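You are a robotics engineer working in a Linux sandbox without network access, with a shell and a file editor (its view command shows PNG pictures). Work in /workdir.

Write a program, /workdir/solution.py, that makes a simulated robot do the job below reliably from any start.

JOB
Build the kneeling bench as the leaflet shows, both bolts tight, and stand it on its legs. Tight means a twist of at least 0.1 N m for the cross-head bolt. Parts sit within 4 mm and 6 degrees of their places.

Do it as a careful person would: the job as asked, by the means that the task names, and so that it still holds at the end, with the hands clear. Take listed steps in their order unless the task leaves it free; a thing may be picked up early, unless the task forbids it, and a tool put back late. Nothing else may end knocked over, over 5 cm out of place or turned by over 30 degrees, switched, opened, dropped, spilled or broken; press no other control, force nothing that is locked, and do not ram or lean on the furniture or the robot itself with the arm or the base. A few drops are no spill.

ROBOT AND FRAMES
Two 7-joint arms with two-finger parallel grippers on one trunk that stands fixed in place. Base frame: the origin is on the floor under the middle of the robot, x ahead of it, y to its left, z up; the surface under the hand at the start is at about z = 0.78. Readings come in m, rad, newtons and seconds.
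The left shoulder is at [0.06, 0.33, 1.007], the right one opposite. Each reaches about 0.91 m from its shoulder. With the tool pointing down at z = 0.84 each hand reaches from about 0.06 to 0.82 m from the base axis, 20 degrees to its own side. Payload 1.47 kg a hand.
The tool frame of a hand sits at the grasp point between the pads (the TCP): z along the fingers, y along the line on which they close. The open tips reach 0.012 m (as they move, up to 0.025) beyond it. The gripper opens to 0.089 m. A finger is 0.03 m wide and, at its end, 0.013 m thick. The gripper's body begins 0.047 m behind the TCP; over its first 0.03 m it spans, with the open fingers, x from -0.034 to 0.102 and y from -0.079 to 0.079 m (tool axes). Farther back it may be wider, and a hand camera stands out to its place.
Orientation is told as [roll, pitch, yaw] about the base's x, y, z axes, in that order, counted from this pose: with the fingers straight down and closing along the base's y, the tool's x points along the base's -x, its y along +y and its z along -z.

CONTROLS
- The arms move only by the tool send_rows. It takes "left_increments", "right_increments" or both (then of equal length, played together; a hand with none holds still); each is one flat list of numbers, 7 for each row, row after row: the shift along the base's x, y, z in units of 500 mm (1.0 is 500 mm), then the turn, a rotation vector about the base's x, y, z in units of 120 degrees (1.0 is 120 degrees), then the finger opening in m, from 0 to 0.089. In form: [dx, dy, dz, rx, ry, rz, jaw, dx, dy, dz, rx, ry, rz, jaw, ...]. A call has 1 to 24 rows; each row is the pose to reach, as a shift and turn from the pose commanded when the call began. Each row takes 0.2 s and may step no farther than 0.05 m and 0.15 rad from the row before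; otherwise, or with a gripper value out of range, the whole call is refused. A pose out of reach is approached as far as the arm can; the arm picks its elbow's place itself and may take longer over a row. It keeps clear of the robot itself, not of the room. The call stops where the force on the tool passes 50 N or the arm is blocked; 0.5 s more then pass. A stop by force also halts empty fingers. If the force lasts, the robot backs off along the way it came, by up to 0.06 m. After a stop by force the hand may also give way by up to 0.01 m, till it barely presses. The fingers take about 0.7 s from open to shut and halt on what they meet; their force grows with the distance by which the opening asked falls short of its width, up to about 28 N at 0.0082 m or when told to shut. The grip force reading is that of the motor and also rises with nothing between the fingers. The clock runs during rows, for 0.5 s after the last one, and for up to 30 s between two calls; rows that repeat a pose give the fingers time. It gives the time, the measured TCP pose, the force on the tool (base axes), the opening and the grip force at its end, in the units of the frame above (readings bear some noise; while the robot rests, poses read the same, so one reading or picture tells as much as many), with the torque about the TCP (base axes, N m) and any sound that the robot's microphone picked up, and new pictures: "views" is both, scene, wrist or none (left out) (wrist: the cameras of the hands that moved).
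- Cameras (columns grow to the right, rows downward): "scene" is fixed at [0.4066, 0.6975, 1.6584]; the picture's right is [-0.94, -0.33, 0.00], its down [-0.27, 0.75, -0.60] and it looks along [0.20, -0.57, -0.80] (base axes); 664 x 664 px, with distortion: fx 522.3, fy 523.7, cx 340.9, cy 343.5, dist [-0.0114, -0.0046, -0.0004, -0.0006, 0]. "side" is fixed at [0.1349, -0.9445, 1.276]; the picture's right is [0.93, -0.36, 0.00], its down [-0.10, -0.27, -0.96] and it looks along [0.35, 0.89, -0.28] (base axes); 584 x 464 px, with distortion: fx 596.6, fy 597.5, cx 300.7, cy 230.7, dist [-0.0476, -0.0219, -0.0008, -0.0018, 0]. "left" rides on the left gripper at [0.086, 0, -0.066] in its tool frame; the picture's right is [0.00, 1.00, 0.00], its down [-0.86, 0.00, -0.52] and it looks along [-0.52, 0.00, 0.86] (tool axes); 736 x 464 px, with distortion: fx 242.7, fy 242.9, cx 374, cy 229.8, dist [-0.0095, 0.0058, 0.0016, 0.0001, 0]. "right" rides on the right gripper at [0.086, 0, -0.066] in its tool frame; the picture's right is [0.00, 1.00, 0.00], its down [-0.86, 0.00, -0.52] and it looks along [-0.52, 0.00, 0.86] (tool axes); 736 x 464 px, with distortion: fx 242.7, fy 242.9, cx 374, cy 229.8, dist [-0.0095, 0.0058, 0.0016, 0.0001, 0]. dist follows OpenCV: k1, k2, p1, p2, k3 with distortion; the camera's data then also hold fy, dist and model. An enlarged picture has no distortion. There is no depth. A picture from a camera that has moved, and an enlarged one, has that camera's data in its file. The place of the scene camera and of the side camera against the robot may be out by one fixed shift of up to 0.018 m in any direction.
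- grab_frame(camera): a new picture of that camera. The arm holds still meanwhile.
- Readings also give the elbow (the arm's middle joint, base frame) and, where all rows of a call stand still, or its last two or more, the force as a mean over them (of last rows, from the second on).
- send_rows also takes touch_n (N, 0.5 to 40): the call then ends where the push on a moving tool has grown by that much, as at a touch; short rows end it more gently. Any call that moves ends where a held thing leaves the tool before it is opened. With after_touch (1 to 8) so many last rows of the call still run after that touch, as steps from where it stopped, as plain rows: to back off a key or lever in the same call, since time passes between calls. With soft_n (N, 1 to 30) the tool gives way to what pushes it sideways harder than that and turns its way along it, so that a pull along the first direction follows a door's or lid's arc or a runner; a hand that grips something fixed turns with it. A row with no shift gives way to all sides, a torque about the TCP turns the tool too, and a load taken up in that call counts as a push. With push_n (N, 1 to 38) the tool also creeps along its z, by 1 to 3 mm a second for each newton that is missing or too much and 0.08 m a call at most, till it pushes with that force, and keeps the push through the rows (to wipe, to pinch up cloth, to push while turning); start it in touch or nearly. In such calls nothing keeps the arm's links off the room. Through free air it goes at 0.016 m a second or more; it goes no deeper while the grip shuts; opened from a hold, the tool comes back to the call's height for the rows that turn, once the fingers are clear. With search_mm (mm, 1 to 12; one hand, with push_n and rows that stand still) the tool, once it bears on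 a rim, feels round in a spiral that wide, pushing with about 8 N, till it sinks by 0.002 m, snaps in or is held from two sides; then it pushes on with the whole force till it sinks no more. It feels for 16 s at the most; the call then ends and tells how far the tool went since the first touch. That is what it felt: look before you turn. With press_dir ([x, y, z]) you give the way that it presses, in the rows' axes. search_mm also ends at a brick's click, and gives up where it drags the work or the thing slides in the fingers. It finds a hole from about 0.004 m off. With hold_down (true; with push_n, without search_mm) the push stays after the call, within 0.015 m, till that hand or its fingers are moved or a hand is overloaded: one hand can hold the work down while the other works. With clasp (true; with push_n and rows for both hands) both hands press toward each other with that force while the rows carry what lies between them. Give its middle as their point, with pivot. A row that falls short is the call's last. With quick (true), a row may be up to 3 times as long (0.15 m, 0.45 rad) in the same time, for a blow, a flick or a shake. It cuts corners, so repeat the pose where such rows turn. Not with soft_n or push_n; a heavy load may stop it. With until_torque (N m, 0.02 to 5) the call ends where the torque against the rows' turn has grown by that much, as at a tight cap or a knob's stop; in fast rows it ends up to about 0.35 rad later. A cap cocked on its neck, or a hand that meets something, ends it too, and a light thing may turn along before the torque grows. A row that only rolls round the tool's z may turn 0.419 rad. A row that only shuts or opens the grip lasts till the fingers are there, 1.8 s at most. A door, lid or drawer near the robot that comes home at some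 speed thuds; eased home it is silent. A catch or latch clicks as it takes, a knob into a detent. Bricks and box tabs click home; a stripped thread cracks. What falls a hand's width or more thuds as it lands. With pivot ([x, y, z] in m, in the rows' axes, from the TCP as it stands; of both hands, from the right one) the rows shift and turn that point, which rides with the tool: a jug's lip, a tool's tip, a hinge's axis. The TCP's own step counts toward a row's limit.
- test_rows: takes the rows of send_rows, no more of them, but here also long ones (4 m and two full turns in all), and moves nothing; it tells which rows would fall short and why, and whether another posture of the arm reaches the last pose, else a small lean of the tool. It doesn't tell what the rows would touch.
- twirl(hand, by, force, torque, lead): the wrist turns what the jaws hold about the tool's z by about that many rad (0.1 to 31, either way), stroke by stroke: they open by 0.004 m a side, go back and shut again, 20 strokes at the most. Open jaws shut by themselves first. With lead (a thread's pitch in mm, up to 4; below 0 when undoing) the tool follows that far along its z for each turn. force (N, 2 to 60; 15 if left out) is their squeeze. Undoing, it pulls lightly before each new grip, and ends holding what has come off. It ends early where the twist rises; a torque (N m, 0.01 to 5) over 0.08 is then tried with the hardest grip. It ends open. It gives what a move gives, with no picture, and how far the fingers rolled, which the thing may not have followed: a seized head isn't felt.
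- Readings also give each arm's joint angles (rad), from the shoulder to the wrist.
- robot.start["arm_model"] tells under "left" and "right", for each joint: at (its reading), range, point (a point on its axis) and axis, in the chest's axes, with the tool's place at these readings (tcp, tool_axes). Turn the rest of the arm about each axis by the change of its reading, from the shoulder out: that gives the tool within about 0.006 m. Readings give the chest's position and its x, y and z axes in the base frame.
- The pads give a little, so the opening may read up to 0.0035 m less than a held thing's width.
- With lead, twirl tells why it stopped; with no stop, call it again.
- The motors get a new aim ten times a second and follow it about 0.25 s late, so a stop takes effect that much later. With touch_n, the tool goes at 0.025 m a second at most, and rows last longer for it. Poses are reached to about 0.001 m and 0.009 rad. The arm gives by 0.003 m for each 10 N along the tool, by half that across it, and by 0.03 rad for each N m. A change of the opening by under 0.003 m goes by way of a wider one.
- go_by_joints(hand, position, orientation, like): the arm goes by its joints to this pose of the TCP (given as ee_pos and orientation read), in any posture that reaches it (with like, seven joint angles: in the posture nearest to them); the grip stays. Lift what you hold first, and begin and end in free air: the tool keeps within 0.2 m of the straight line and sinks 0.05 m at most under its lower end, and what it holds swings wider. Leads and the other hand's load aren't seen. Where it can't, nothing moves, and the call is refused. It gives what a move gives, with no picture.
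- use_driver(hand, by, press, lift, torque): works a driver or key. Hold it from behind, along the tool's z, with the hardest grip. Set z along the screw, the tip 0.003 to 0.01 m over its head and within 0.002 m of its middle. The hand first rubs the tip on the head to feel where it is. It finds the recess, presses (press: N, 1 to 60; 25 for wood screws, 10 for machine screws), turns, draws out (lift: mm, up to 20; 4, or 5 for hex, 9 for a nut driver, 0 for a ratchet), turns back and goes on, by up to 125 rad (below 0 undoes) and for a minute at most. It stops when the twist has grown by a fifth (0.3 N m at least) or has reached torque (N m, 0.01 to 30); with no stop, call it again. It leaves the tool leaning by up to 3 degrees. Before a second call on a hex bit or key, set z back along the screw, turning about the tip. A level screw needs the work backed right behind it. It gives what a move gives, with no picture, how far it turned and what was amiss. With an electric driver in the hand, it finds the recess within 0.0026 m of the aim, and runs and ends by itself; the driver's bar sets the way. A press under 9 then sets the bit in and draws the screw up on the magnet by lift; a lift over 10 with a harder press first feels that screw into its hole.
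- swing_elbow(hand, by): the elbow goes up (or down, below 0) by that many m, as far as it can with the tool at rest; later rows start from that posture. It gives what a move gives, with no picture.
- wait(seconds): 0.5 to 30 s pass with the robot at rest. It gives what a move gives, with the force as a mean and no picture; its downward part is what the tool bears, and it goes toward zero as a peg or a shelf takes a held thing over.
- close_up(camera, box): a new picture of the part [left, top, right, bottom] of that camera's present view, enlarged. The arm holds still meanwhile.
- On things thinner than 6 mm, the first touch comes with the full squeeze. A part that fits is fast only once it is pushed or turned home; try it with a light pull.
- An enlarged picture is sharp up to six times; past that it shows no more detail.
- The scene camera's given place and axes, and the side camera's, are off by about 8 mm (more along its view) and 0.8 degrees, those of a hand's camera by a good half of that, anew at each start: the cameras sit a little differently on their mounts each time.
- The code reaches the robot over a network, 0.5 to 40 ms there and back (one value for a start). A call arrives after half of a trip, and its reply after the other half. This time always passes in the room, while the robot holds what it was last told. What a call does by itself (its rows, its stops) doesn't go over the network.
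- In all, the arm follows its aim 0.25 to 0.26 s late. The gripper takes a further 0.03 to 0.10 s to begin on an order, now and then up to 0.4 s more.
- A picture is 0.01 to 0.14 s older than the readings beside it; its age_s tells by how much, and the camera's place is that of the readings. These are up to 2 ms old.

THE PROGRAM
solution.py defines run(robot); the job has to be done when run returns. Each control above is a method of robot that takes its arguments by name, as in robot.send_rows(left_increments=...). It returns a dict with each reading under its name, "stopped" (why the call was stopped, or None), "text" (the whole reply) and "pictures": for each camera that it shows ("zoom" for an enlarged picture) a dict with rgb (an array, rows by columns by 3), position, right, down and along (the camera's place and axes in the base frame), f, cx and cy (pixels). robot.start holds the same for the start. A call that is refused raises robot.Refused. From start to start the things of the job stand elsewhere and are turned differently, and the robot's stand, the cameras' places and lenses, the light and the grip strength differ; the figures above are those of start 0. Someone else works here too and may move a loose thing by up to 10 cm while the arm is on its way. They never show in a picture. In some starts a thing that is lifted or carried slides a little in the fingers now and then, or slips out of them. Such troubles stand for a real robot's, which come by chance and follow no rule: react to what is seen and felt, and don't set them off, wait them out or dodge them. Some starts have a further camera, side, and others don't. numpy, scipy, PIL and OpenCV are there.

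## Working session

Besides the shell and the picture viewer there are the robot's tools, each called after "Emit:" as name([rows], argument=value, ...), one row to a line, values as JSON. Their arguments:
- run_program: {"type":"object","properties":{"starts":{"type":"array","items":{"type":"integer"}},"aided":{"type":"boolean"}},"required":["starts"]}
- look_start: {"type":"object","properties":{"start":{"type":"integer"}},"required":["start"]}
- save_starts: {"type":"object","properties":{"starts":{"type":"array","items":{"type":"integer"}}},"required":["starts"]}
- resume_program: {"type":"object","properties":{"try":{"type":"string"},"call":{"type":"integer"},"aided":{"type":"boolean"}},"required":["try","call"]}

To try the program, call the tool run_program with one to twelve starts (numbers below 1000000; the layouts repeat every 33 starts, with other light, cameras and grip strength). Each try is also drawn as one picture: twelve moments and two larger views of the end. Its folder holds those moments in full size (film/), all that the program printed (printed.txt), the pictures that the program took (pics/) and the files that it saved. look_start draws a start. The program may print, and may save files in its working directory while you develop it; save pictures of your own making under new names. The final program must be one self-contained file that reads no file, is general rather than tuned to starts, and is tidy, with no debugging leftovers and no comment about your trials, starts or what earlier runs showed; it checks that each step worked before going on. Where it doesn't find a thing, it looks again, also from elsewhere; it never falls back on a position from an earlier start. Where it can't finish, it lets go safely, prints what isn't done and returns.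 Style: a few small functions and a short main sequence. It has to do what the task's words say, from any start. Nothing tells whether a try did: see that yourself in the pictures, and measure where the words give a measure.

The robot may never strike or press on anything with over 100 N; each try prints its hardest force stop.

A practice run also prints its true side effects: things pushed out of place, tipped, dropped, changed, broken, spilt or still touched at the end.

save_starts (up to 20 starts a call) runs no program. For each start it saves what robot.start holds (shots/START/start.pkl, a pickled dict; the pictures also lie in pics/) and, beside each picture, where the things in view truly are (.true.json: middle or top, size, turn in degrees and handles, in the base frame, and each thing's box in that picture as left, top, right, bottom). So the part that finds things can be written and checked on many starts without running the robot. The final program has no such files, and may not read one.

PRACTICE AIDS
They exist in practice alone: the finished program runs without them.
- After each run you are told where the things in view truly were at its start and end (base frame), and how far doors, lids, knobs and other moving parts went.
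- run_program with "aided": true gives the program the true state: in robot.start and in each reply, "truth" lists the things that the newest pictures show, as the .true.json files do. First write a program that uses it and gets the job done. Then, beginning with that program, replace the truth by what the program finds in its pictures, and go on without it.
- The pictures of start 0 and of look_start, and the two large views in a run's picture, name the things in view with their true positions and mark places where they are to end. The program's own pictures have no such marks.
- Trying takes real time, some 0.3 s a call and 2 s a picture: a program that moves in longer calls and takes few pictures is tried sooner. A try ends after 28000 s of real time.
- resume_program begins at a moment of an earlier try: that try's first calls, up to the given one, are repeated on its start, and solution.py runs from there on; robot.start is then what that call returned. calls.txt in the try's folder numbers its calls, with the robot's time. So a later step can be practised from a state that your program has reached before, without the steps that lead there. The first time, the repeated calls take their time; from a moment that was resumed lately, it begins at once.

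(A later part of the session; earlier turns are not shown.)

View /workdir/runs/002_start0/pics/001_zoom.png

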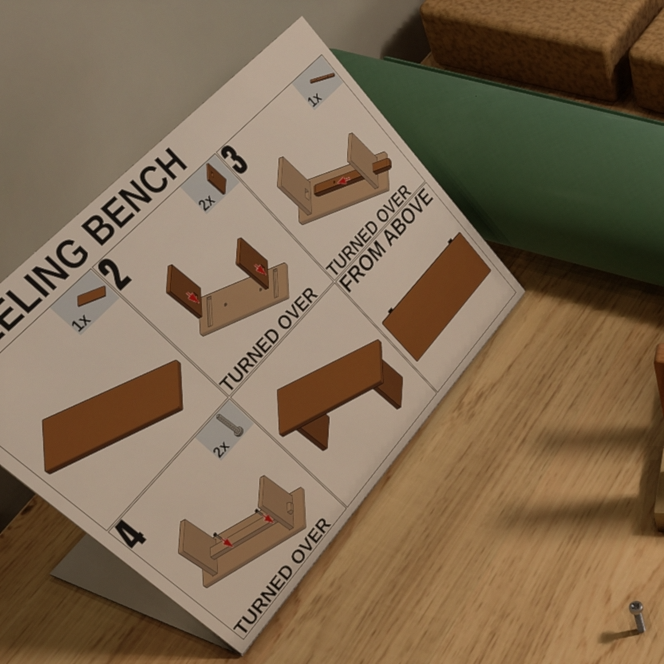

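View /workdir/runs/002_start0/pics/002_zoom.png

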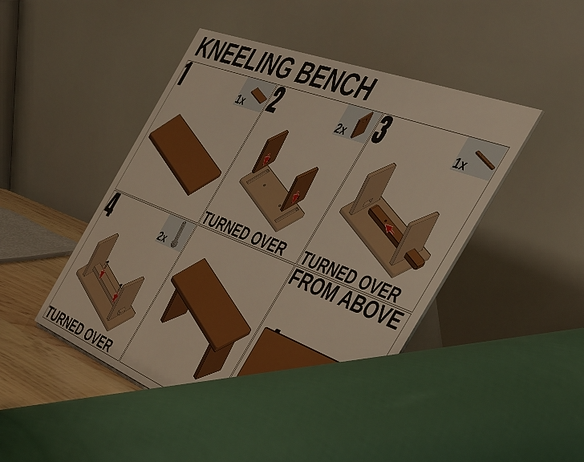

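View /workdir/runs/002_start0/pics/003_zoom.png

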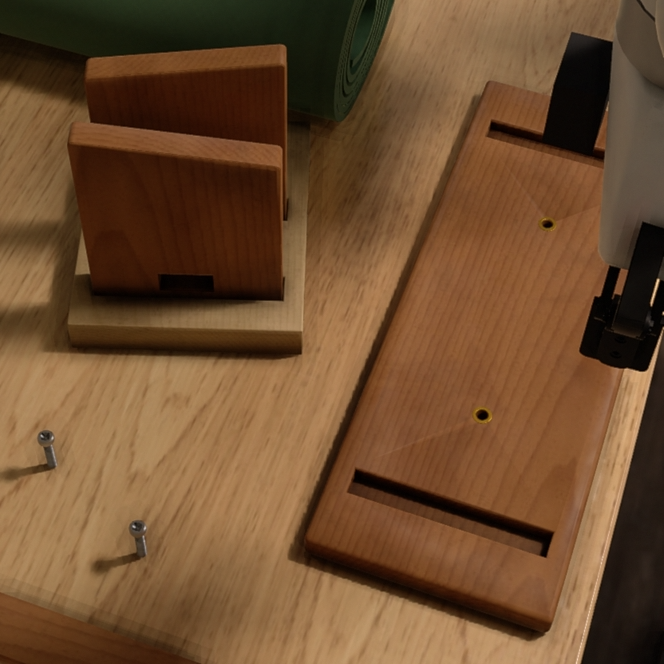

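View /workdir/runs/002_start0/pics/004_zoom.png

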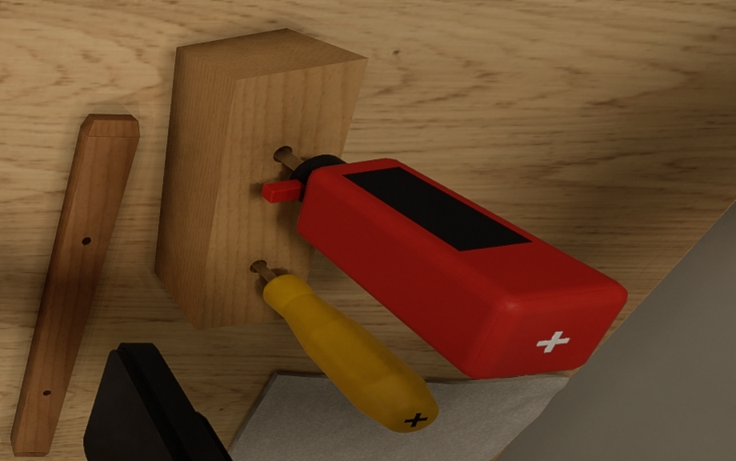

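View /workdir/runs/002_start0/pics/005_zoom.png

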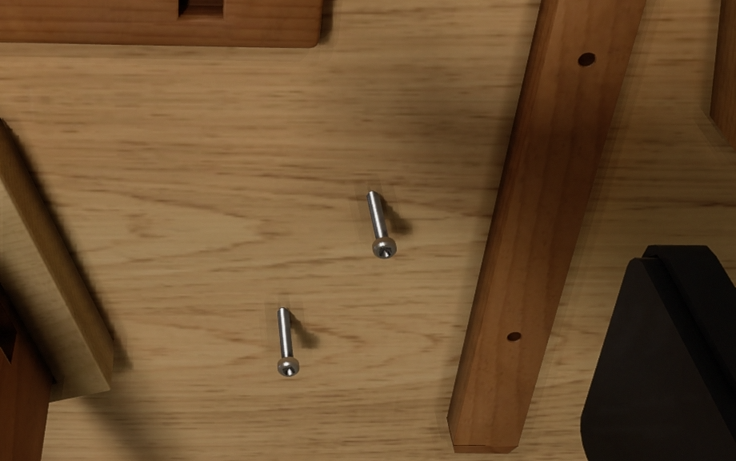

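View /workdir/runs/002_start0/pics/006_zoom.png

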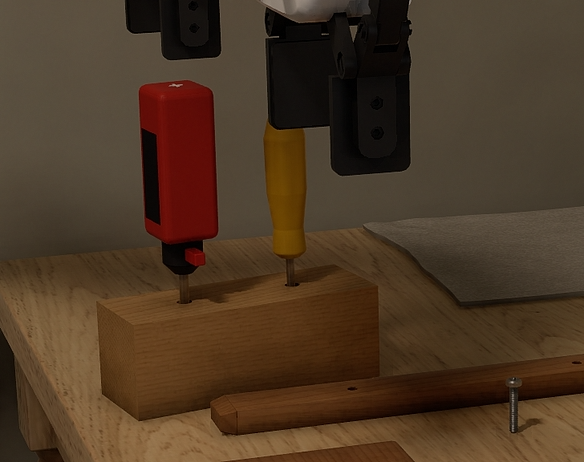

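View /workdir/runs/002_start0/film.png

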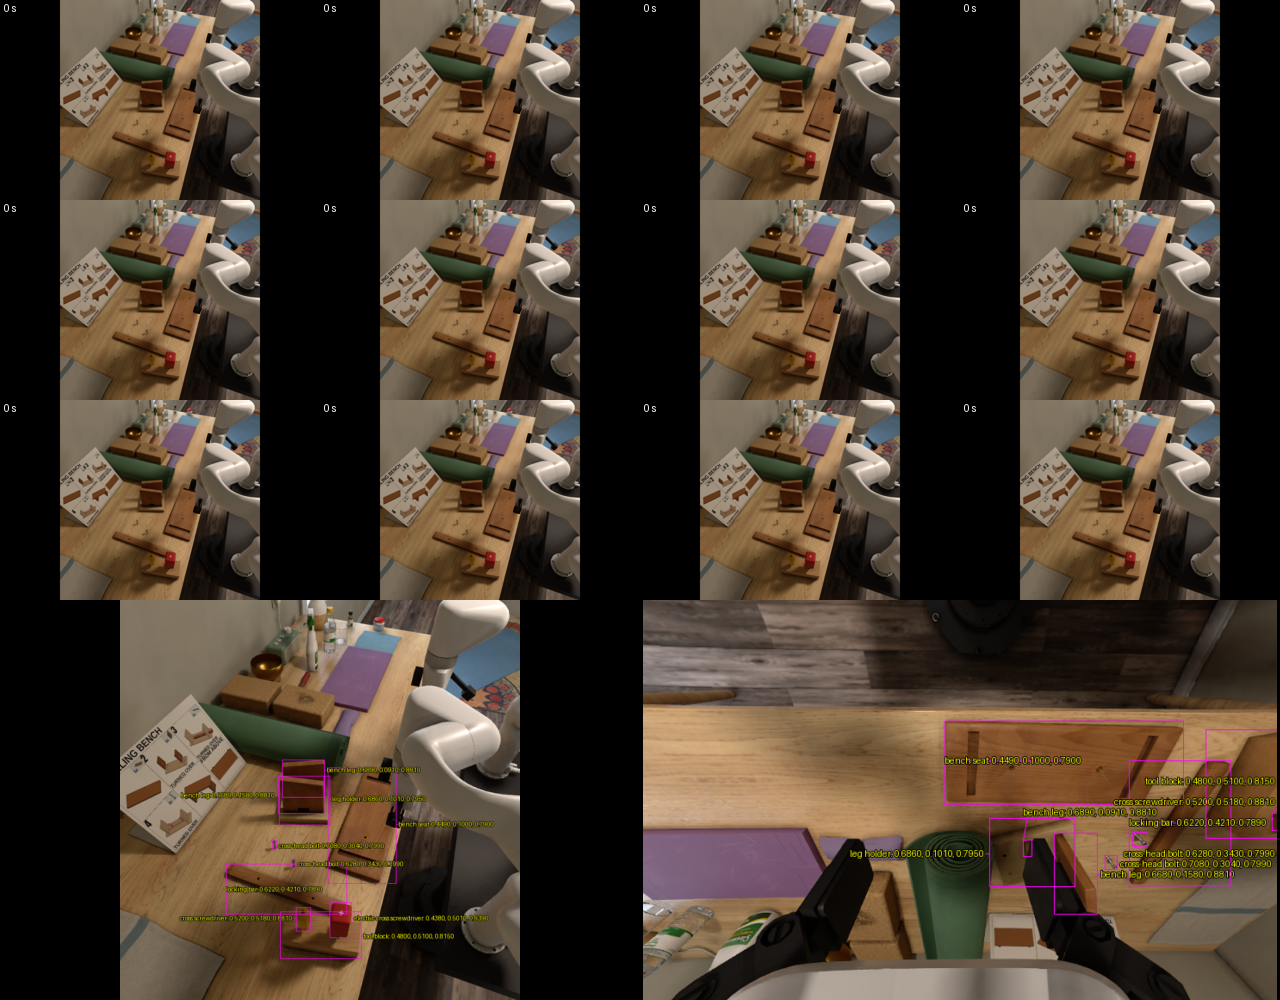

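```bash
cd /workdir; cat > lay.py <<'EOF'
import json,glob,sys,pickle
import numpy as np
for s in range(33):
    fs=glob.glob(f'shots/{s}/pics/*.true.json')
    if not fs: continue
    seen={}
    for f in fs:
        for t in json.load(open(f))['things']:
            seen[(t['name'],tuple(t['centre']))]=t
    st=pickle.load(open(f'shots/{s}/start.pkl','rb'))
    print('---',s,list(st['pictures']), st['left_ee_pos'], st['right_ee_pos'], st['chest position'], 'scene',st['pictures']['scene']['position'], st['pictures']['scene']['rgb'].shape, st['pictures']['left']['rgb'].shape, st['pictures']['left']['f'])
    for k in sorted(seen):
        t=seen[k]
        if 'shaft' in k[0]: continue
        print('   ',t['name'][:22].ljust(22),t['centre'],t.get('size',''),t.get('yaw',''),t.get('now',''),t.get('tilt',''))
EOF
python3 lay.py | head -130
python3 - <<'EOF'
from PIL import Image
ims=[Image.open(f'/workdir/shots/{s}/pics/000_scene.png') for s in range(20)]
for k in range(0,20,6):
    W=Image.new('RGB',(1800,1200))
    for i,im in enumerate(ims[k:k+6]):
        im=im.copy(); im.thumbnail((600,600)); W.paste(im,((i%3)*600,(i//3)*600))
    W.save(f'/workdir/pics/m{k}.png')
EOF
```

```text
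--- 0 ['scene', 'right', 'left', 'side'] [0.3861, 0.2554, 1.0875] [0.3816, -0.0878, 1.0964] [-0.0001, -0.0001, 1.0071] scene [0.4066 0.6975 1.6584] (664, 664, 3) (464, 736, 3) 242.7
    bench leg              [0.668, 0.158, 0.881] [0.018, 0.13, 0.174] -73.0  0
    bench leg              [0.689, 0.091, 0.881] [0.018, 0.13, 0.174] 107.0  0
    bench seat             [0.449, 0.1, 0.79] [0.42, 0.16, 0.02] -91.0  0
    cross screwdriver      [0.52, 0.518, 0.881] [0.032, 0.028, 0.19] 11.0  1
    cross-head bolt        [0.628, 0.343, 0.799] [0.011, 0.011, 0.039] -42.0  0
    cross-head bolt        [0.708, 0.304, 0.799] [0.011, 0.011, 0.039] -24.0  0
    electric cross screwdr [0.438, 0.501, 0.939] [0.042, 0.042, 0.134] 11.0  0
    leg holder             [0.686, 0.101, 0.795] [0.19, 0.16, 0.03] -73.0  0
    locking bar            [0.622, 0.421, 0.789] [0.366, 0.036, 0.018] -1.0  0
    tool block             [0.48, 0.51, 0.815] [0.19, 0.07, 0.07] 11.0  0
    way bar (green end pus [0.439, 0.497, 0.888]   0.005 
--- 1 ['scene', 'right', 'left', 'side'] [0.3182, 0.0384, 1.148] [0.4499, -0.4287, 1.0442] [-0.0001, -0.0, 1.0069] scene [0.8283 0.2207 1.6917] (664, 664, 3) (464, 736, 3) 242.7
    bench leg              [0.515, -0.145, 0.881] [0.018, 0.13, 0.174] 89.0  0
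    bench leg              [0.516, -0.075, 0.881] [0.018, 0.13, 0.174] -91.0  0
    bench seat             [0.308, -0.177, 0.79] [0.42, 0.16, 0.02] -88.0  0
    cork yoga block        [0.72, -0.65, 0.818] [0.228, 0.15, 0.076] -2.0  0
    cross screwdriver      [0.435, 0.175, 0.881] [0.032, 0.028, 0.19] 0.0  1
    cross-head bolt        [0.438, -0.012, 0.799] [0.011, 0.011, 0.039] -157.0  0
    cross-head bolt        [0.482, -0.262, 0.799] [0.011, 0.011, 0.039] 70.0  0
    electric cross screwdr [0.352, 0.173, 0.939] [0.042, 0.042, 0.134] 0.0  0
    flaxseed eye pillow    [0.526, -0.625, 0.792]    
    leg holder             [0.515, -0.135, 0.795] [0.19, 0.16, 0.03] -91.0  0
    locking bar            [0.596, 0.088, 0.789] [0.366, 0.036, 0.018] -3.0  0
    rolled green yoga mat  [0.775, -0.389, 0.841]    
    tool block             [0.394, 0.174, 0.815] [0.19, 0.07, 0.07] 0.0  0
    way bar (green end pus [0.352, 0.169, 0.888]   0.005 
--- 2 ['scene', 'right', 'left', 'side'] [0.3413, 0.1922, 1.1301] [0.3866, -0.063, 1.0749] [-0.0, 0.0, 1.0069] scene [0.4305 0.6453 1.678 ] (664, 664, 3) (464, 736, 3) 242.7
    bench leg              [0.51, 0.112, 0.881] [0.018, 0.13, 0.174] -84.0  0
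    bench leg              [0.517, 0.042, 0.881] [0.018, 0.13, 0.174] 96.0  0
    bench seat             [0.325, 0.024, 0.79] [0.42, 0.16, 0.02] -91.0  0
    cross screwdriver      [0.442, 0.383, 0.881] [0.032, 0.028, 0.19] -22.0  1
    cross-head bolt        [0.568, 0.203, 0.799] [0.011, 0.011, 0.039] -15.0  0
    cross-head bolt        [0.636, -0.011, 0.799] [0.011, 0.011, 0.039] -46.0  0
    electric cross screwdr [0.364, 0.414, 0.939] [0.042, 0.042, 0.134] -23.0  0
    leg holder             [0.516, 0.052, 0.795] [0.19, 0.16, 0.03] -84.0  0
    locking bar            [0.542, 0.278, 0.789] [0.366, 0.036, 0.018] -1.0  0
    tool block             [0.403, 0.399, 0.815] [0.19, 0.07, 0.07] -22.0  0
    way bar (green end pus [0.362, 0.41, 0.888]   0.005 
--- 3 ['scene', 'right', 'left', 'side'] [0.3191, 0.6353, 1.1409] [0.3663, -0.1383, 1.1268] [0.0001, -0.0, 1.0071] scene [-0.0889 -0.2488  1.9727] (664, 664, 3) (464, 736, 3) 242.7
    bench leg              [0.584, 0.122, 0.881] [0.018, 0.13, 0.174] 87.0  0
    bench leg              [0.587, 0.192, 0.881] [0.018, 0.13, 0.174] -93.0  0
    bench seat             [0.392, 0.019, 0.79] [0.42, 0.16, 0.02] 92.0  0
    cross screwdriver      [0.51, 0.421, 0.881] [0.032, 0.028, 0.19] -20.0  1
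    cross-head bolt        [0.72, 0.086, 0.799] [0.011, 0.011, 0.039] 125.0  0
    cross-head bolt        [0.722, 0.387, 0.799] [0.011, 0.011, 0.039] 30.0  0
    electric cross screwdr [0.432, 0.449, 0.939] [0.042, 0.042, 0.134] -20.0  0
    locking bar            [0.615, 0.284, 0.789] [0.366, 0.036, 0.018] -2.0  0
    tool block             [0.472, 0.435, 0.815] [0.19, 0.07, 0.07] -20.0  0
    way bar (green end pus [0.43, 0.445, 0.888]   0.005 
--- 4 ['scene', 'right', 'left', 'side'] [0.4344, 0.3313, 1.0659] [0.3838, -0.0781, 1.072] [0.0002, -0.0001, 1.0069] scene [1.083  0.5235 1.5832] (664, 664, 3) (464, 736, 3) 242.7
    bench leg              [0.721, 0.119, 0.881] [0.018, 0.13, 0.174] 88.0  0
    bench leg              [0.724, 0.189, 0.881] [0.018, 0.13, 0.174] -92.0  0
    bench seat             [0.517, 0.071, 0.79] [0.42, 0.16, 0.02] -95.0  0
    cross screwdriver      [0.652, 0.423, 0.881] [0.032, 0.028, 0.19] -7.0  1
    cross-head bolt        [0.689, -0.018, 0.799] [0.011, 0.011, 0.039] 158.0  0
    cross-head bolt        [0.72, 0.252, 0.799] [0.011, 0.011, 0.039] -97.0  0
    electric cross screwdr [0.569, 0.432, 0.939] [0.042, 0.042, 0.134] -7.0  0
    leg holder             [0.722, 0.129, 0.795] [0.19, 0.16, 0.03] -92.0  0
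    locking bar            [0.726, 0.331, 0.789] [0.366, 0.036, 0.018] 1.0  0
    tool block             [0.611, 0.428, 0.815] [0.19, 0.07, 0.07] -7.0  0
    way bar (green end pus [0.568, 0.427, 0.888]   0.005 
--- 5 ['scene', 'right', 'left', 'side'] [0.3876, 0.2528, 1.0953] [0.4337, -0.33, 1.0958] [-0.0001, -0.0001, 1.007] scene [0.0894 0.7355 1.4394] (664, 664, 3) (464, 736, 3) 242.7
    bench leg              [0.595, 0.137, 0.881] [0.018, 0.13, 0.174] -87.0  0
    bench leg              [0.599, 0.067, 0.881] [0.018, 0.13, 0.174] 93.0  0
    bench seat             [0.368, 0.051, 0.79] [0.42, 0.16, 0.02] -90.0  0
    cross screwdriver      [0.42, 0.354, 0.881] [0.032, 0.028, 0.19] 2.0  1
    cross-head bolt        [0.474, 0.227, 0.799] [0.011, 0.011, 0.039] 85.0  0
    cross-head bolt        [0.598, -0.045, 0.799] [0.011, 0.011, 0.039] 46.0  0
    electric cross screwdr [0.34, 0.349, 0.939] [0.042, 0.042, 0.134] 35.0  2
    flaxseed eye pillow    [0.576, -0.425, 0.792]    
    leg holder             [0.598, 0.077, 0.795] [0.19, 0.16, 0.03] -87.0  0
    locking bar            [0.678, 0.356, 0.789] [0.366, 0.036, 0.018] 34.0  0
    tool block             [0.379, 0.352, 0.815] [0.19, 0.07, 0.07] 2.0  0
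    way bar (green end pus [0.341, 0.346, 0.888]   0.005 
--- 6 ['scene', 'right', 'left', 'side'] [0.3869, 0.254, 1.1118] [0.3734, -0.1176, 1.1327] [-0.0001, -0.0001, 1.007] scene [0.5314 0.7715 1.6141] (664, 664, 3) (464, 736, 3) 242.7
    bench leg              [0.576, 0.197, 0.881] [0.018, 0.13, 0.174] -85.0  0
    bench leg              [0.582, 0.127, 0.881] [0.018, 0.13, 0.174] 95.0  0
    bench seat             [0.366, 0.062, 0.79] [0.42, 0.16, 0.02] -93.0  0
    cross screwdriver      [0.443, 0.417, 0.881] [0.032, 0.028, 0.19] 1.0  1
    cross-head bolt        [0.508, 0.0, 0.799] [0.011, 0.011, 0.039] 33.0  0
    cross-head bolt        [0.651, 0.294, 0.799] [0.011, 0.011, 0.039] 29.0  0
    electric cross screwdr [0.36, 0.415, 0.939] [0.042, 0.042, 0.134] 1.0  0
    leg holder             [0.581, 0.137, 0.795] [0.19, 0.16, 0.03] -85.0  0
    locking bar            [0.634, 0.339, 0.789] [0.366, 0.036, 0.018] 1.0  0
    tool block             [0.402, 0.417, 0.815] [0.19, 0.07, 0.07] 1.0  0
    way bar (green end pus [0.36, 0.411, 0.888]   0.005 
--- 7 ['scene', 'right', 'left', 'side'] [0.3784, 0.267, 1.0875] [0.3862, -0.0645, 1.0823] [0.0001, 0.0004, 1.0069] scene [0.5517 0.8328 1.6239] (664, 664, 3) (464, 736, 3) 242.7
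    bench leg              [0.668, 0.218, 0.881] [0.018, 0.13, 0.174] 79.0  0
    bench leg              [0.682, 0.287, 0.881] [0.018, 0.13, 0.174] -101.0  0
    bench seat             [0.449, 0.094, 0.79] [0.42, 0.16, 0.02] -91.0  0
    cross screwdriver      [0.627, 0.491, 0.881] [0.032, 0.028, 0.19] 15.0  1
    cross-head bolt        [0.592, 0.025, 0.799] [0.011, 0.011, 0.039] -154.0  0
    cross-head bolt        [0.78, 0.09, 0.799] [0.011, 0.011, 0.039] 158.0  0
    electric cross screwdr [0.546, 0.469, 0.939] [0.042, 0.042, 0.134] 15.0  0
    leg holder             [0.67, 0.228, 0.795] [0.19, 0.16, 0.03] -101.0  0
    locking bar            [0.71, 0.379, 0.789] [0.366, 0.036, 0.018] -2.0  0
    tool block             [0.587, 0.481, 0.815] [0.19, 0.07, 0.07] 15.0  0
    way bar (green end pus [0.547, 0.464, 0.888]   0.005 
--- 8 ['scene', 'right', 'left', 'side'] [0.4116, 0.2115, 1.0817] [0.377, -0.1058, 1.1143] [-0.0001, -0.0001, 1.007] scene [0.9284 0.584  1.4988] (664, 664, 3) (464, 736, 3) 242.7
    bench leg              [0.539, -0.001, 0.881] [0.018, 0.13, 0.174] 90.0  0
    bench leg              [0.539, 0.069, 0.881] [0.018, 0.13, 0.174] -90.0  0
    bench seat             [0.339, 0.015, 0.79] [0.42, 0.16, 0.02] -87.0  0
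    cross screwdriver      [0.419, 0.388, 0.881] [0.032, 0.028, 0.19] -14.0  1
    cross-head bolt        [0.524, 0.221, 0.799] [0.011, 0.011, 0.039] -69.0  0
    cross-head bolt        [0.648, 0.176, 0.799] [0.011, 0.011, 0.039] -46.0  0
    electric cross screwdr [0.338, 0.408, 0.939] [0.042, 0.042, 0.134] -14.0  0
    leg holder             [0.539, 0.009, 0.795] [0.19, 0.16, 0.03] -90.0  0
    locking bar            [0.549, 0.302, 0.789] [0.366, 0.036, 0.018] 0.0  0
    tool block             [0.379, 0.398, 0.815] [0.19, 0.07, 0.07] -14.0  0
    way bar (green end pus [0.336, 0.403, 0.888]   0.005 
--- 9 ['scene', 'right', 'left', 'side'] [0.3799, 0.2645, 1.1298] [0.4623, -0.0153, 1.1143] [0.0001, 0.0001, 1.0071] scene [0.2221 0.7534 1.5494] (664, 664, 3) (464, 736, 3) 242.7
    bench leg              [0.639, 0.12, 0.881] [0.018, 0.13, 0.174] 89.0  0
    bench leg              [0.641, 0.19, 0.881] [0.018, 0.13, 0.174] -91.0  0
    bench seat             [0.435, 0.109, 0.79] [0.42, 0.16, 0.02] -92.0  0
    cross screwdriver      [0.504, 0.451, 0.881] [0.032, 0.028, 0.19] 35.0  1
    cross-head bolt        [0.555, 0.252, 0.799] [0.011, 0.011, 0.039] 156.0  0
    cross-head bolt        [0.616, -0.02, 0.799] [0.011, 0.011, 0.039] 49.0  0
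    electric cross screwdr [0.436, 0.403, 0.939] [0.042, 0.042, 0.134] 35.0  0
    leg holder             [0.64, 0.13, 0.795] [0.19, 0.16, 0.03] -91.0  0
    locking bar            [0.715, 0.422, 0.789] [0.366, 0.036, 0.018] 129.0  0
    tool block             [0.47, 0.428, 0.815] [0.19, 0.07, 0.07] 35.0  0
    way bar (green end pus [0.439, 0.399, 0.888]   0.005 
--- 10 ['scene', 'right', 'left', 'side'] [0.4916, 0.4017, 1.0661] [0.45, -0.107, 1.0487] [0.0, 0.0, 1.0071] scene [ 0.237  -0.8602  1.5544] (664, 664, 3) (464, 736, 3) 242.7
    bench leg              [0.675, 0.12, 0.881] [0.018, 0.13, 0.174] 90.0  0
    bench leg              [0.675, 0.19, 0.881] [0.018, 0.13, 0.174] -90.0  0
    bench seat             [0.465, 0.086, 0.79] [0.42, 0.16, 0.02] -91.0  0
    cross screwdriver      [0.585, 0.473, 0.881] [0.032, 0.028, 0.19] 22.0  1
    cross-head bolt        [0.645, -0.001, 0.799] [0.011, 0.011, 0.039] 135.0  0
    cross-head bolt        [0.775, 0.159, 0.799] [0.011, 0.011, 0.039] 146.0  0Exception ignored on flushing sys.stdout:
BrokenPipeError: [Errno 32] Broken pipe
```

View /workdir/pics/m0.png

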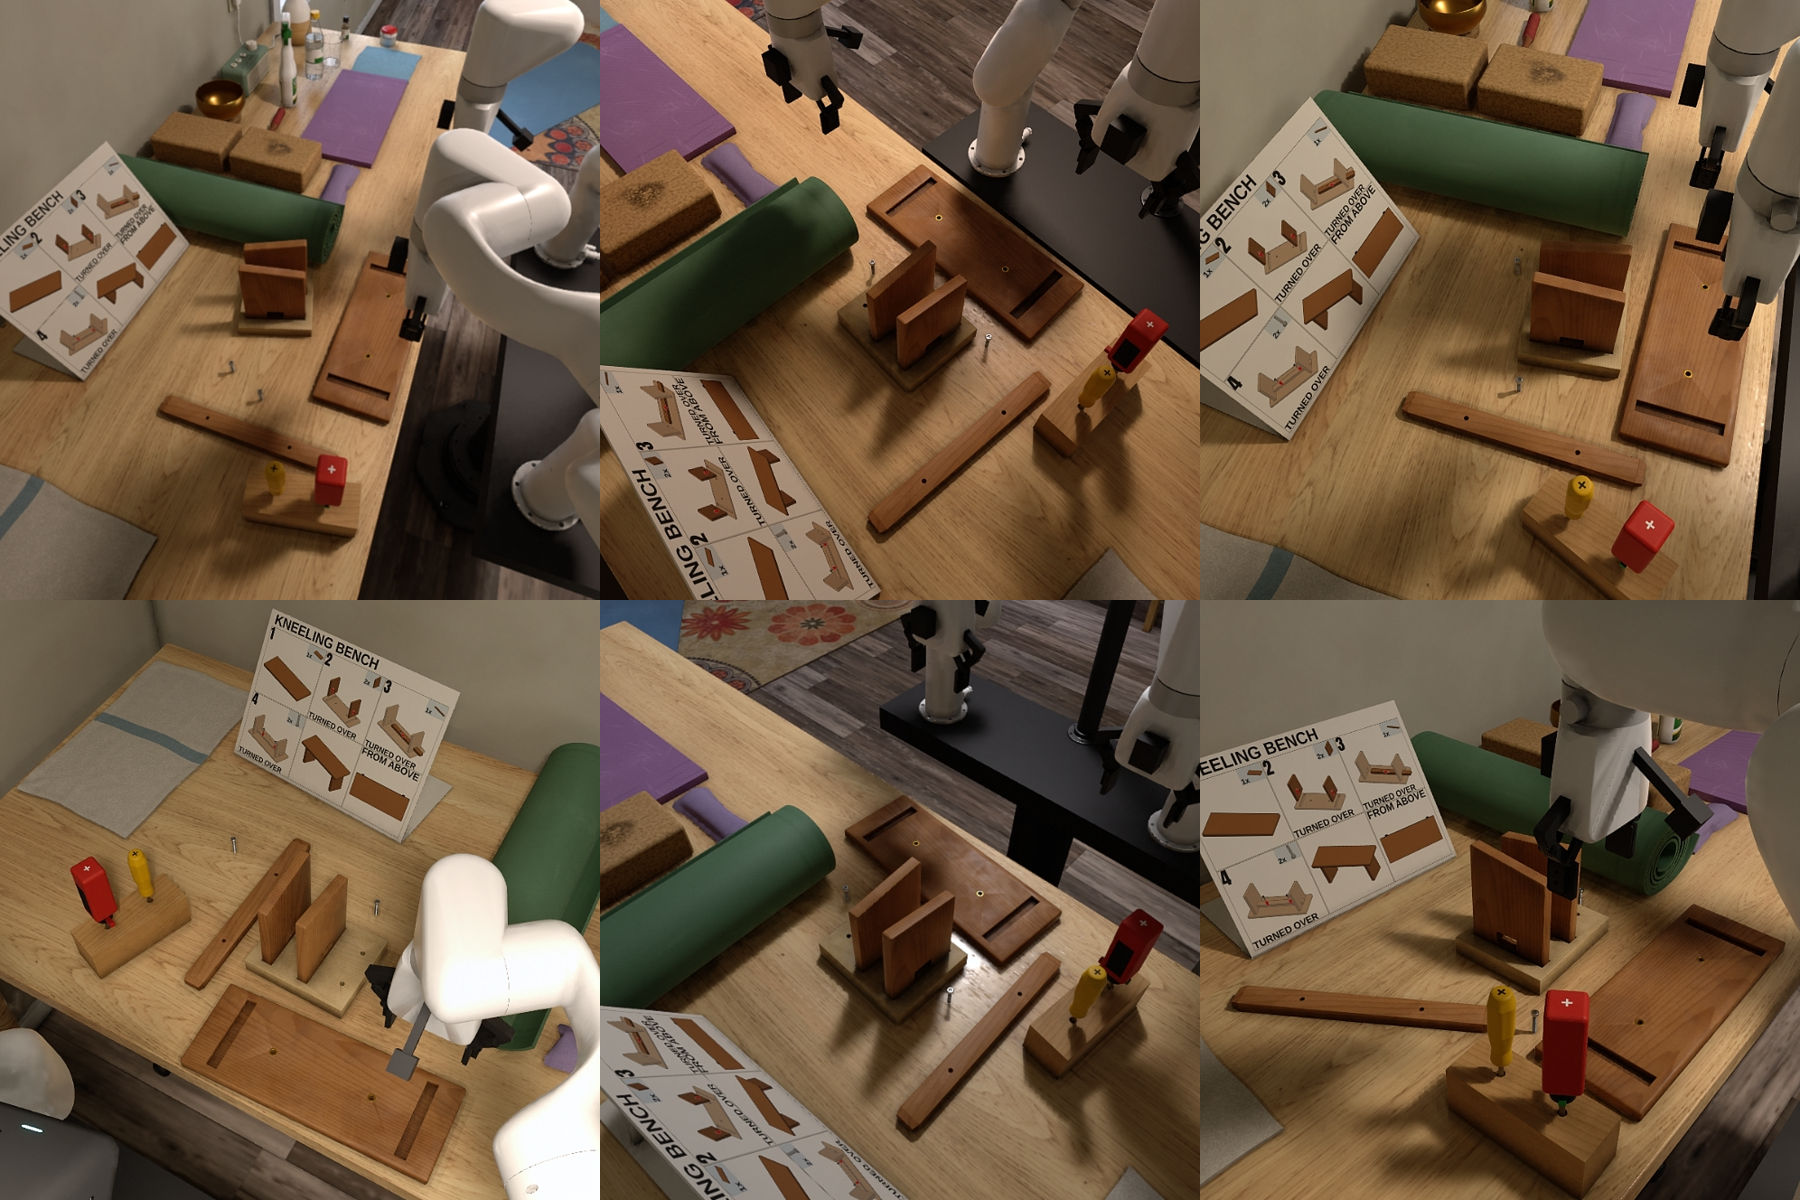

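View /workdir/pics/m6.png

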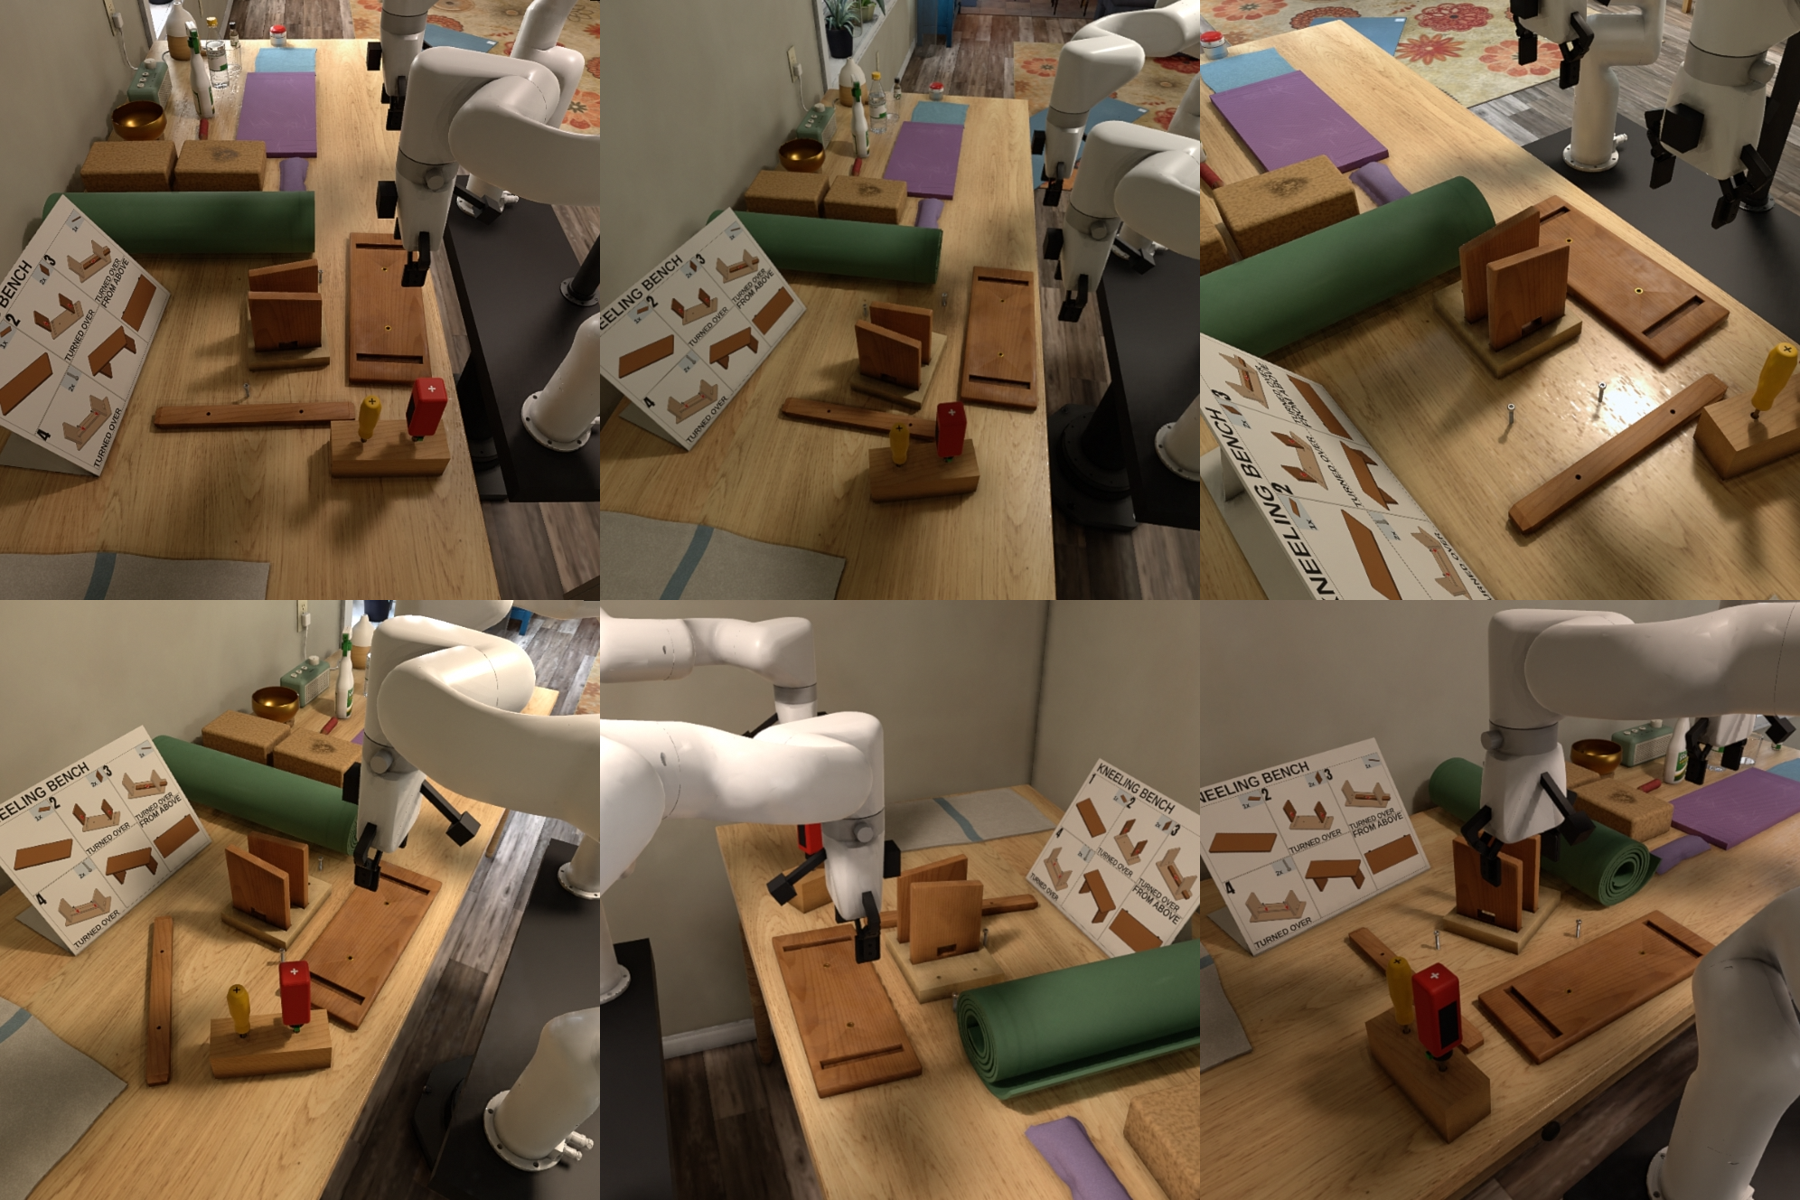

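```bash
cd /workdir; cat > lay.py <<'EOF'
import json,glob,sys,pickle
import numpy as np, cv2
def things(s):
    seen={}
    for f in glob.glob(f'shots/{s}/pics/*.true.json'):
        for t in json.load(open(f))['things']:
            seen[(t['name'],tuple(t['centre']))]=t
    return list(seen.values())
if __name__=='__main__':
    tiles=[]
    for s in range(33):
        T=things(s)
        if not T: continue
        st=pickle.load(open(f'shots/{s}/start.pkl','rb'))
        im=np.full((330,450,3),255,np.uint8)
        P=lambda x,y:(int(270-y*330),int(325-x*330))
        for sy in (.33,-.33): cv2.circle(im,P(.06,sy),10,(0,0,0),2)
        for h in('left','right'): cv2.circle(im,P(*st[h+'_ee_pos'][:2]),4,(200,0,200),1)
        for t in T:
            c=t['centre']
            if 'size' in t:
                a=np.radians(t['yaw']); R=np.array([[np.cos(a),-np.sin(a)],[np.sin(a),np.cos(a)]])
                pts=[P(*(np.array(c[:2])+R@(np.array(t['size'][:2])/2*k))) for k in([1,1],[1,-1],[-1,-1],[-1,1])]
                col=(0,0,255) if 'electric' in t['name'] else (0,160,200) if 'screwdriver' in t['name'] else (255,0,0) if 'bolt' in t['name'] else (0,60,120)
                cv2.polylines(im,[np.array(pts)],True,col,1)
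            elif 'mat' in t['name']: cv2.circle(im,P(*c[:2]),18,(0,160,0),1)
        cv2.putText(im,str(s)+(' side' if 'side' in st['pictures'] else ''),(5,20),0,.6,(0,0,0),1)
        cv2.rectangle(im,(0,0),(449,329),(128,128,128))
        tiles.append(im)
        seat=[t for t in T if t['name']=='bench seat'][0]
        print(s, 'seat',seat['centre'][:2],seat['yaw'],'L',st['left_ee_pos'],'R',st['right_ee_pos'],'way',[t['now'] for t in T if 'way' in t['name']], [ (t['centre'],t['yaw']) for t in T if 'leaf' in t['name']])
    while len(tiles)%4: tiles.append(tiles[0]*0)
    cv2.imwrite('pics/lay.png',np.vstack([np.hstack(tiles[i:i+4]) for i in range(0,len(tiles),4)]))
EOF
python3 lay.py
```

```text
0 seat [0.449, 0.1] -91.0 L [0.3861, 0.2554, 1.0875] R [0.3816, -0.0878, 1.0964] way [0.005] []
1 seat [0.308, -0.177] -88.0 L [0.3182, 0.0384, 1.148] R [0.4499, -0.4287, 1.0442] way [0.005] []
2 seat [0.325, 0.024] -91.0 L [0.3413, 0.1922, 1.1301] R [0.3866, -0.063, 1.0749] way [0.005] []
3 seat [0.392, 0.019] 92.0 L [0.3191, 0.6353, 1.1409] R [0.3663, -0.1383, 1.1268] way [0.005] []
4 seat [0.517, 0.071] -95.0 L [0.4344, 0.3313, 1.0659] R [0.3838, -0.0781, 1.072] way [0.005] []
5 seat [0.368, 0.051] -90.0 L [0.3876, 0.2528, 1.0953] R [0.4337, -0.33, 1.0958] way [0.005] []
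6 seat [0.366, 0.062] -93.0 L [0.3869, 0.254, 1.1118] R [0.3734, -0.1176, 1.1327] way [0.005] []
7 seat [0.449, 0.094] -91.0 L [0.3784, 0.267, 1.0875] R [0.3862, -0.0645, 1.0823] way [0.005] []
8 seat [0.339, 0.015] -87.0 L [0.4116, 0.2115, 1.0817] R [0.377, -0.1058, 1.1143] way [0.005] []
9 seat [0.435, 0.109] -92.0 L [0.3799, 0.2645, 1.1298] R [0.4623, -0.0153, 1.1143] way [0.005] []
10 seat [0.465, 0.086] -91.0 L [0.4916, 0.4017, 1.0661] R [0.45, -0.107, 1.0487] way [0.005] []
11 seat [0.375, 0.165] -94.0 L [0.39, 0.3464, 1.0716] R [0.3878, -0.0533, 1.1004] way [0.005] []
12 seat [0.374, 0.026] -97.0 L [0.3351, 0.6212, 1.0442] R [0.42, -0.1948, 1.0667] way [0.005] []
13 seat [0.419, 0.155] -86.0 L [0.4573, 0.478, 1.0782] R [0.386, -0.0652, 1.1269] way [0.005] []
14 seat [0.37, -0.056] -91.0 L [0.4246, 0.184, 1.0553] R [0.434, -0.3299, 1.0549] way [0.005] []
15 seat [0.327, 0.023] -84.0 L [0.3924, 0.2458, 1.0927] R [0.4386, -0.1474, 1.0416] way [0.005] []
16 seat [0.477, 0.118] -93.0 L [0.3177, 0.2292, 1.139] R [0.3883, -0.0508, 1.1314] way [0.005] []
17 seat [0.322, -0.183] -88.0 L [0.3197, 0.0213, 1.1479] R [0.3776, -0.328, 1.0726] way [0.005] []
18 seat [0.399, -0.062] -84.0 L [0.3808, 0.0912, 1.1372] R [0.5496, -0.3303, 1.0957] way [0.005] []
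19 seat [0.461, -0.333] -138.0 L [0.3189, -0.0309, 1.1478] R [0.3582, -0.4021, 1.1464] way [] []
```

View /workdir/pics/lay.png

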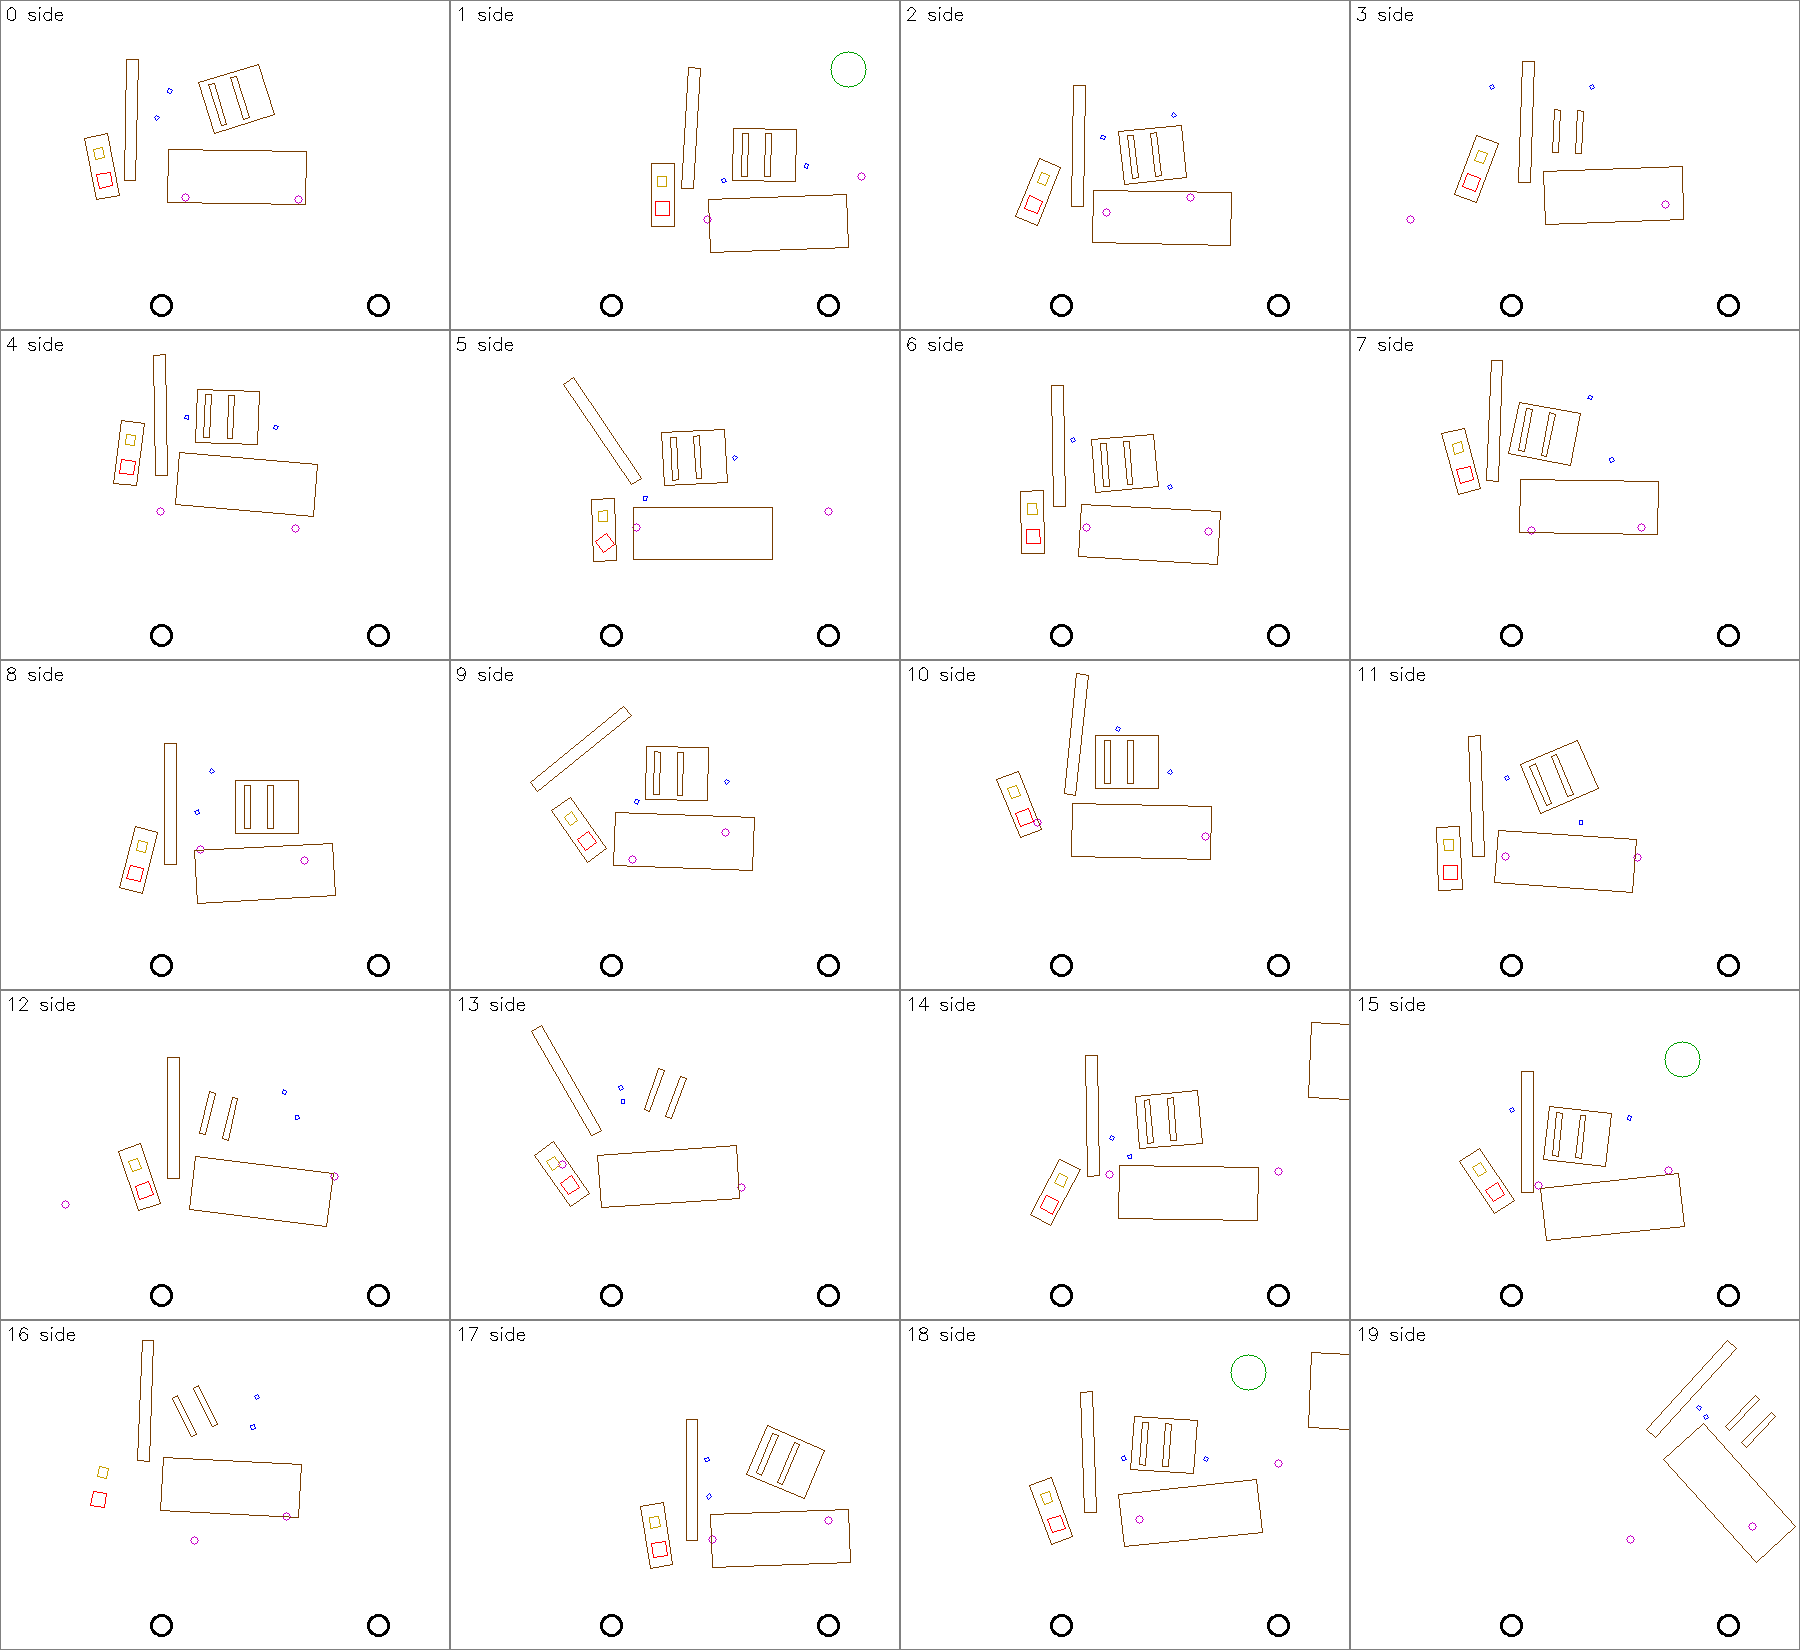

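```bash
cd /workdir; python3 - <<'EOF'
from PIL import Image
def mont(s):
    W=Image.new('RGB',(1500,1140))
    for c,p in (('scene',(0,0)),('side',(0,670)),('left',(700,0)),('right',(700,480))):
        W.paste(Image.open(f'/workdir/shots/{s}/pics/000_{c}.png'),p)
    W.save('/workdir/pics/m.png')
mont(19)
import lay
for t in lay.things(19): print(t)
EOF
```

```text
{'name': 'bench seat', 'centre': [0.461, -0.333, 0.79], 'size': [0.42, 0.16, 0.02], 'yaw': -138.0, 'tilt': 0, 'foot_top_z': [0.78, 0.8], 'box': [79, 92, 327, 296]}
{'name': 'bench leg', 'centre': [0.702, -0.371, 0.881], 'size': [0.018, 0.13, 0.174], 'yaw': -134.0, 'tilt': 0, 'foot_top_z': [0.794, 0.968]}
{'name': 'bench leg', 'centre': [0.653, -0.421, 0.881], 'size': [0.018, 0.13, 0.174], 'yaw': 46.0, 'tilt': 0, 'foot_top_z': [0.794, 0.968], 'box': [140, 276, 221, 368]}
{'name': 'locking bar', 'centre': [0.776, -0.216, 0.789], 'size': [0.366, 0.036, 0.018], 'yaw': -42.0, 'tilt': 0, 'foot_top_z': [0.78, 0.798], 'box': [268, 279, 353, 356]}
{'name': 'cross-head bolt', 'centre': [0.719, -0.24, 0.799], 'size': [0.011, 0.011, 0.039], 'yaw': 141.0, 'tilt': 0, 'foot_top_z': [0.78, 0.818], 'box': [285, 303, 292, 317]}
{'name': 'cross-head bolt', 'centre': [0.692, -0.261, 0.799], 'size': [0.011, 0.011, 0.039], 'yaw': 35.0, 'tilt': 0, 'foot_top_z': [0.78, 0.818], 'box': [273, 295, 282, 310]}
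```

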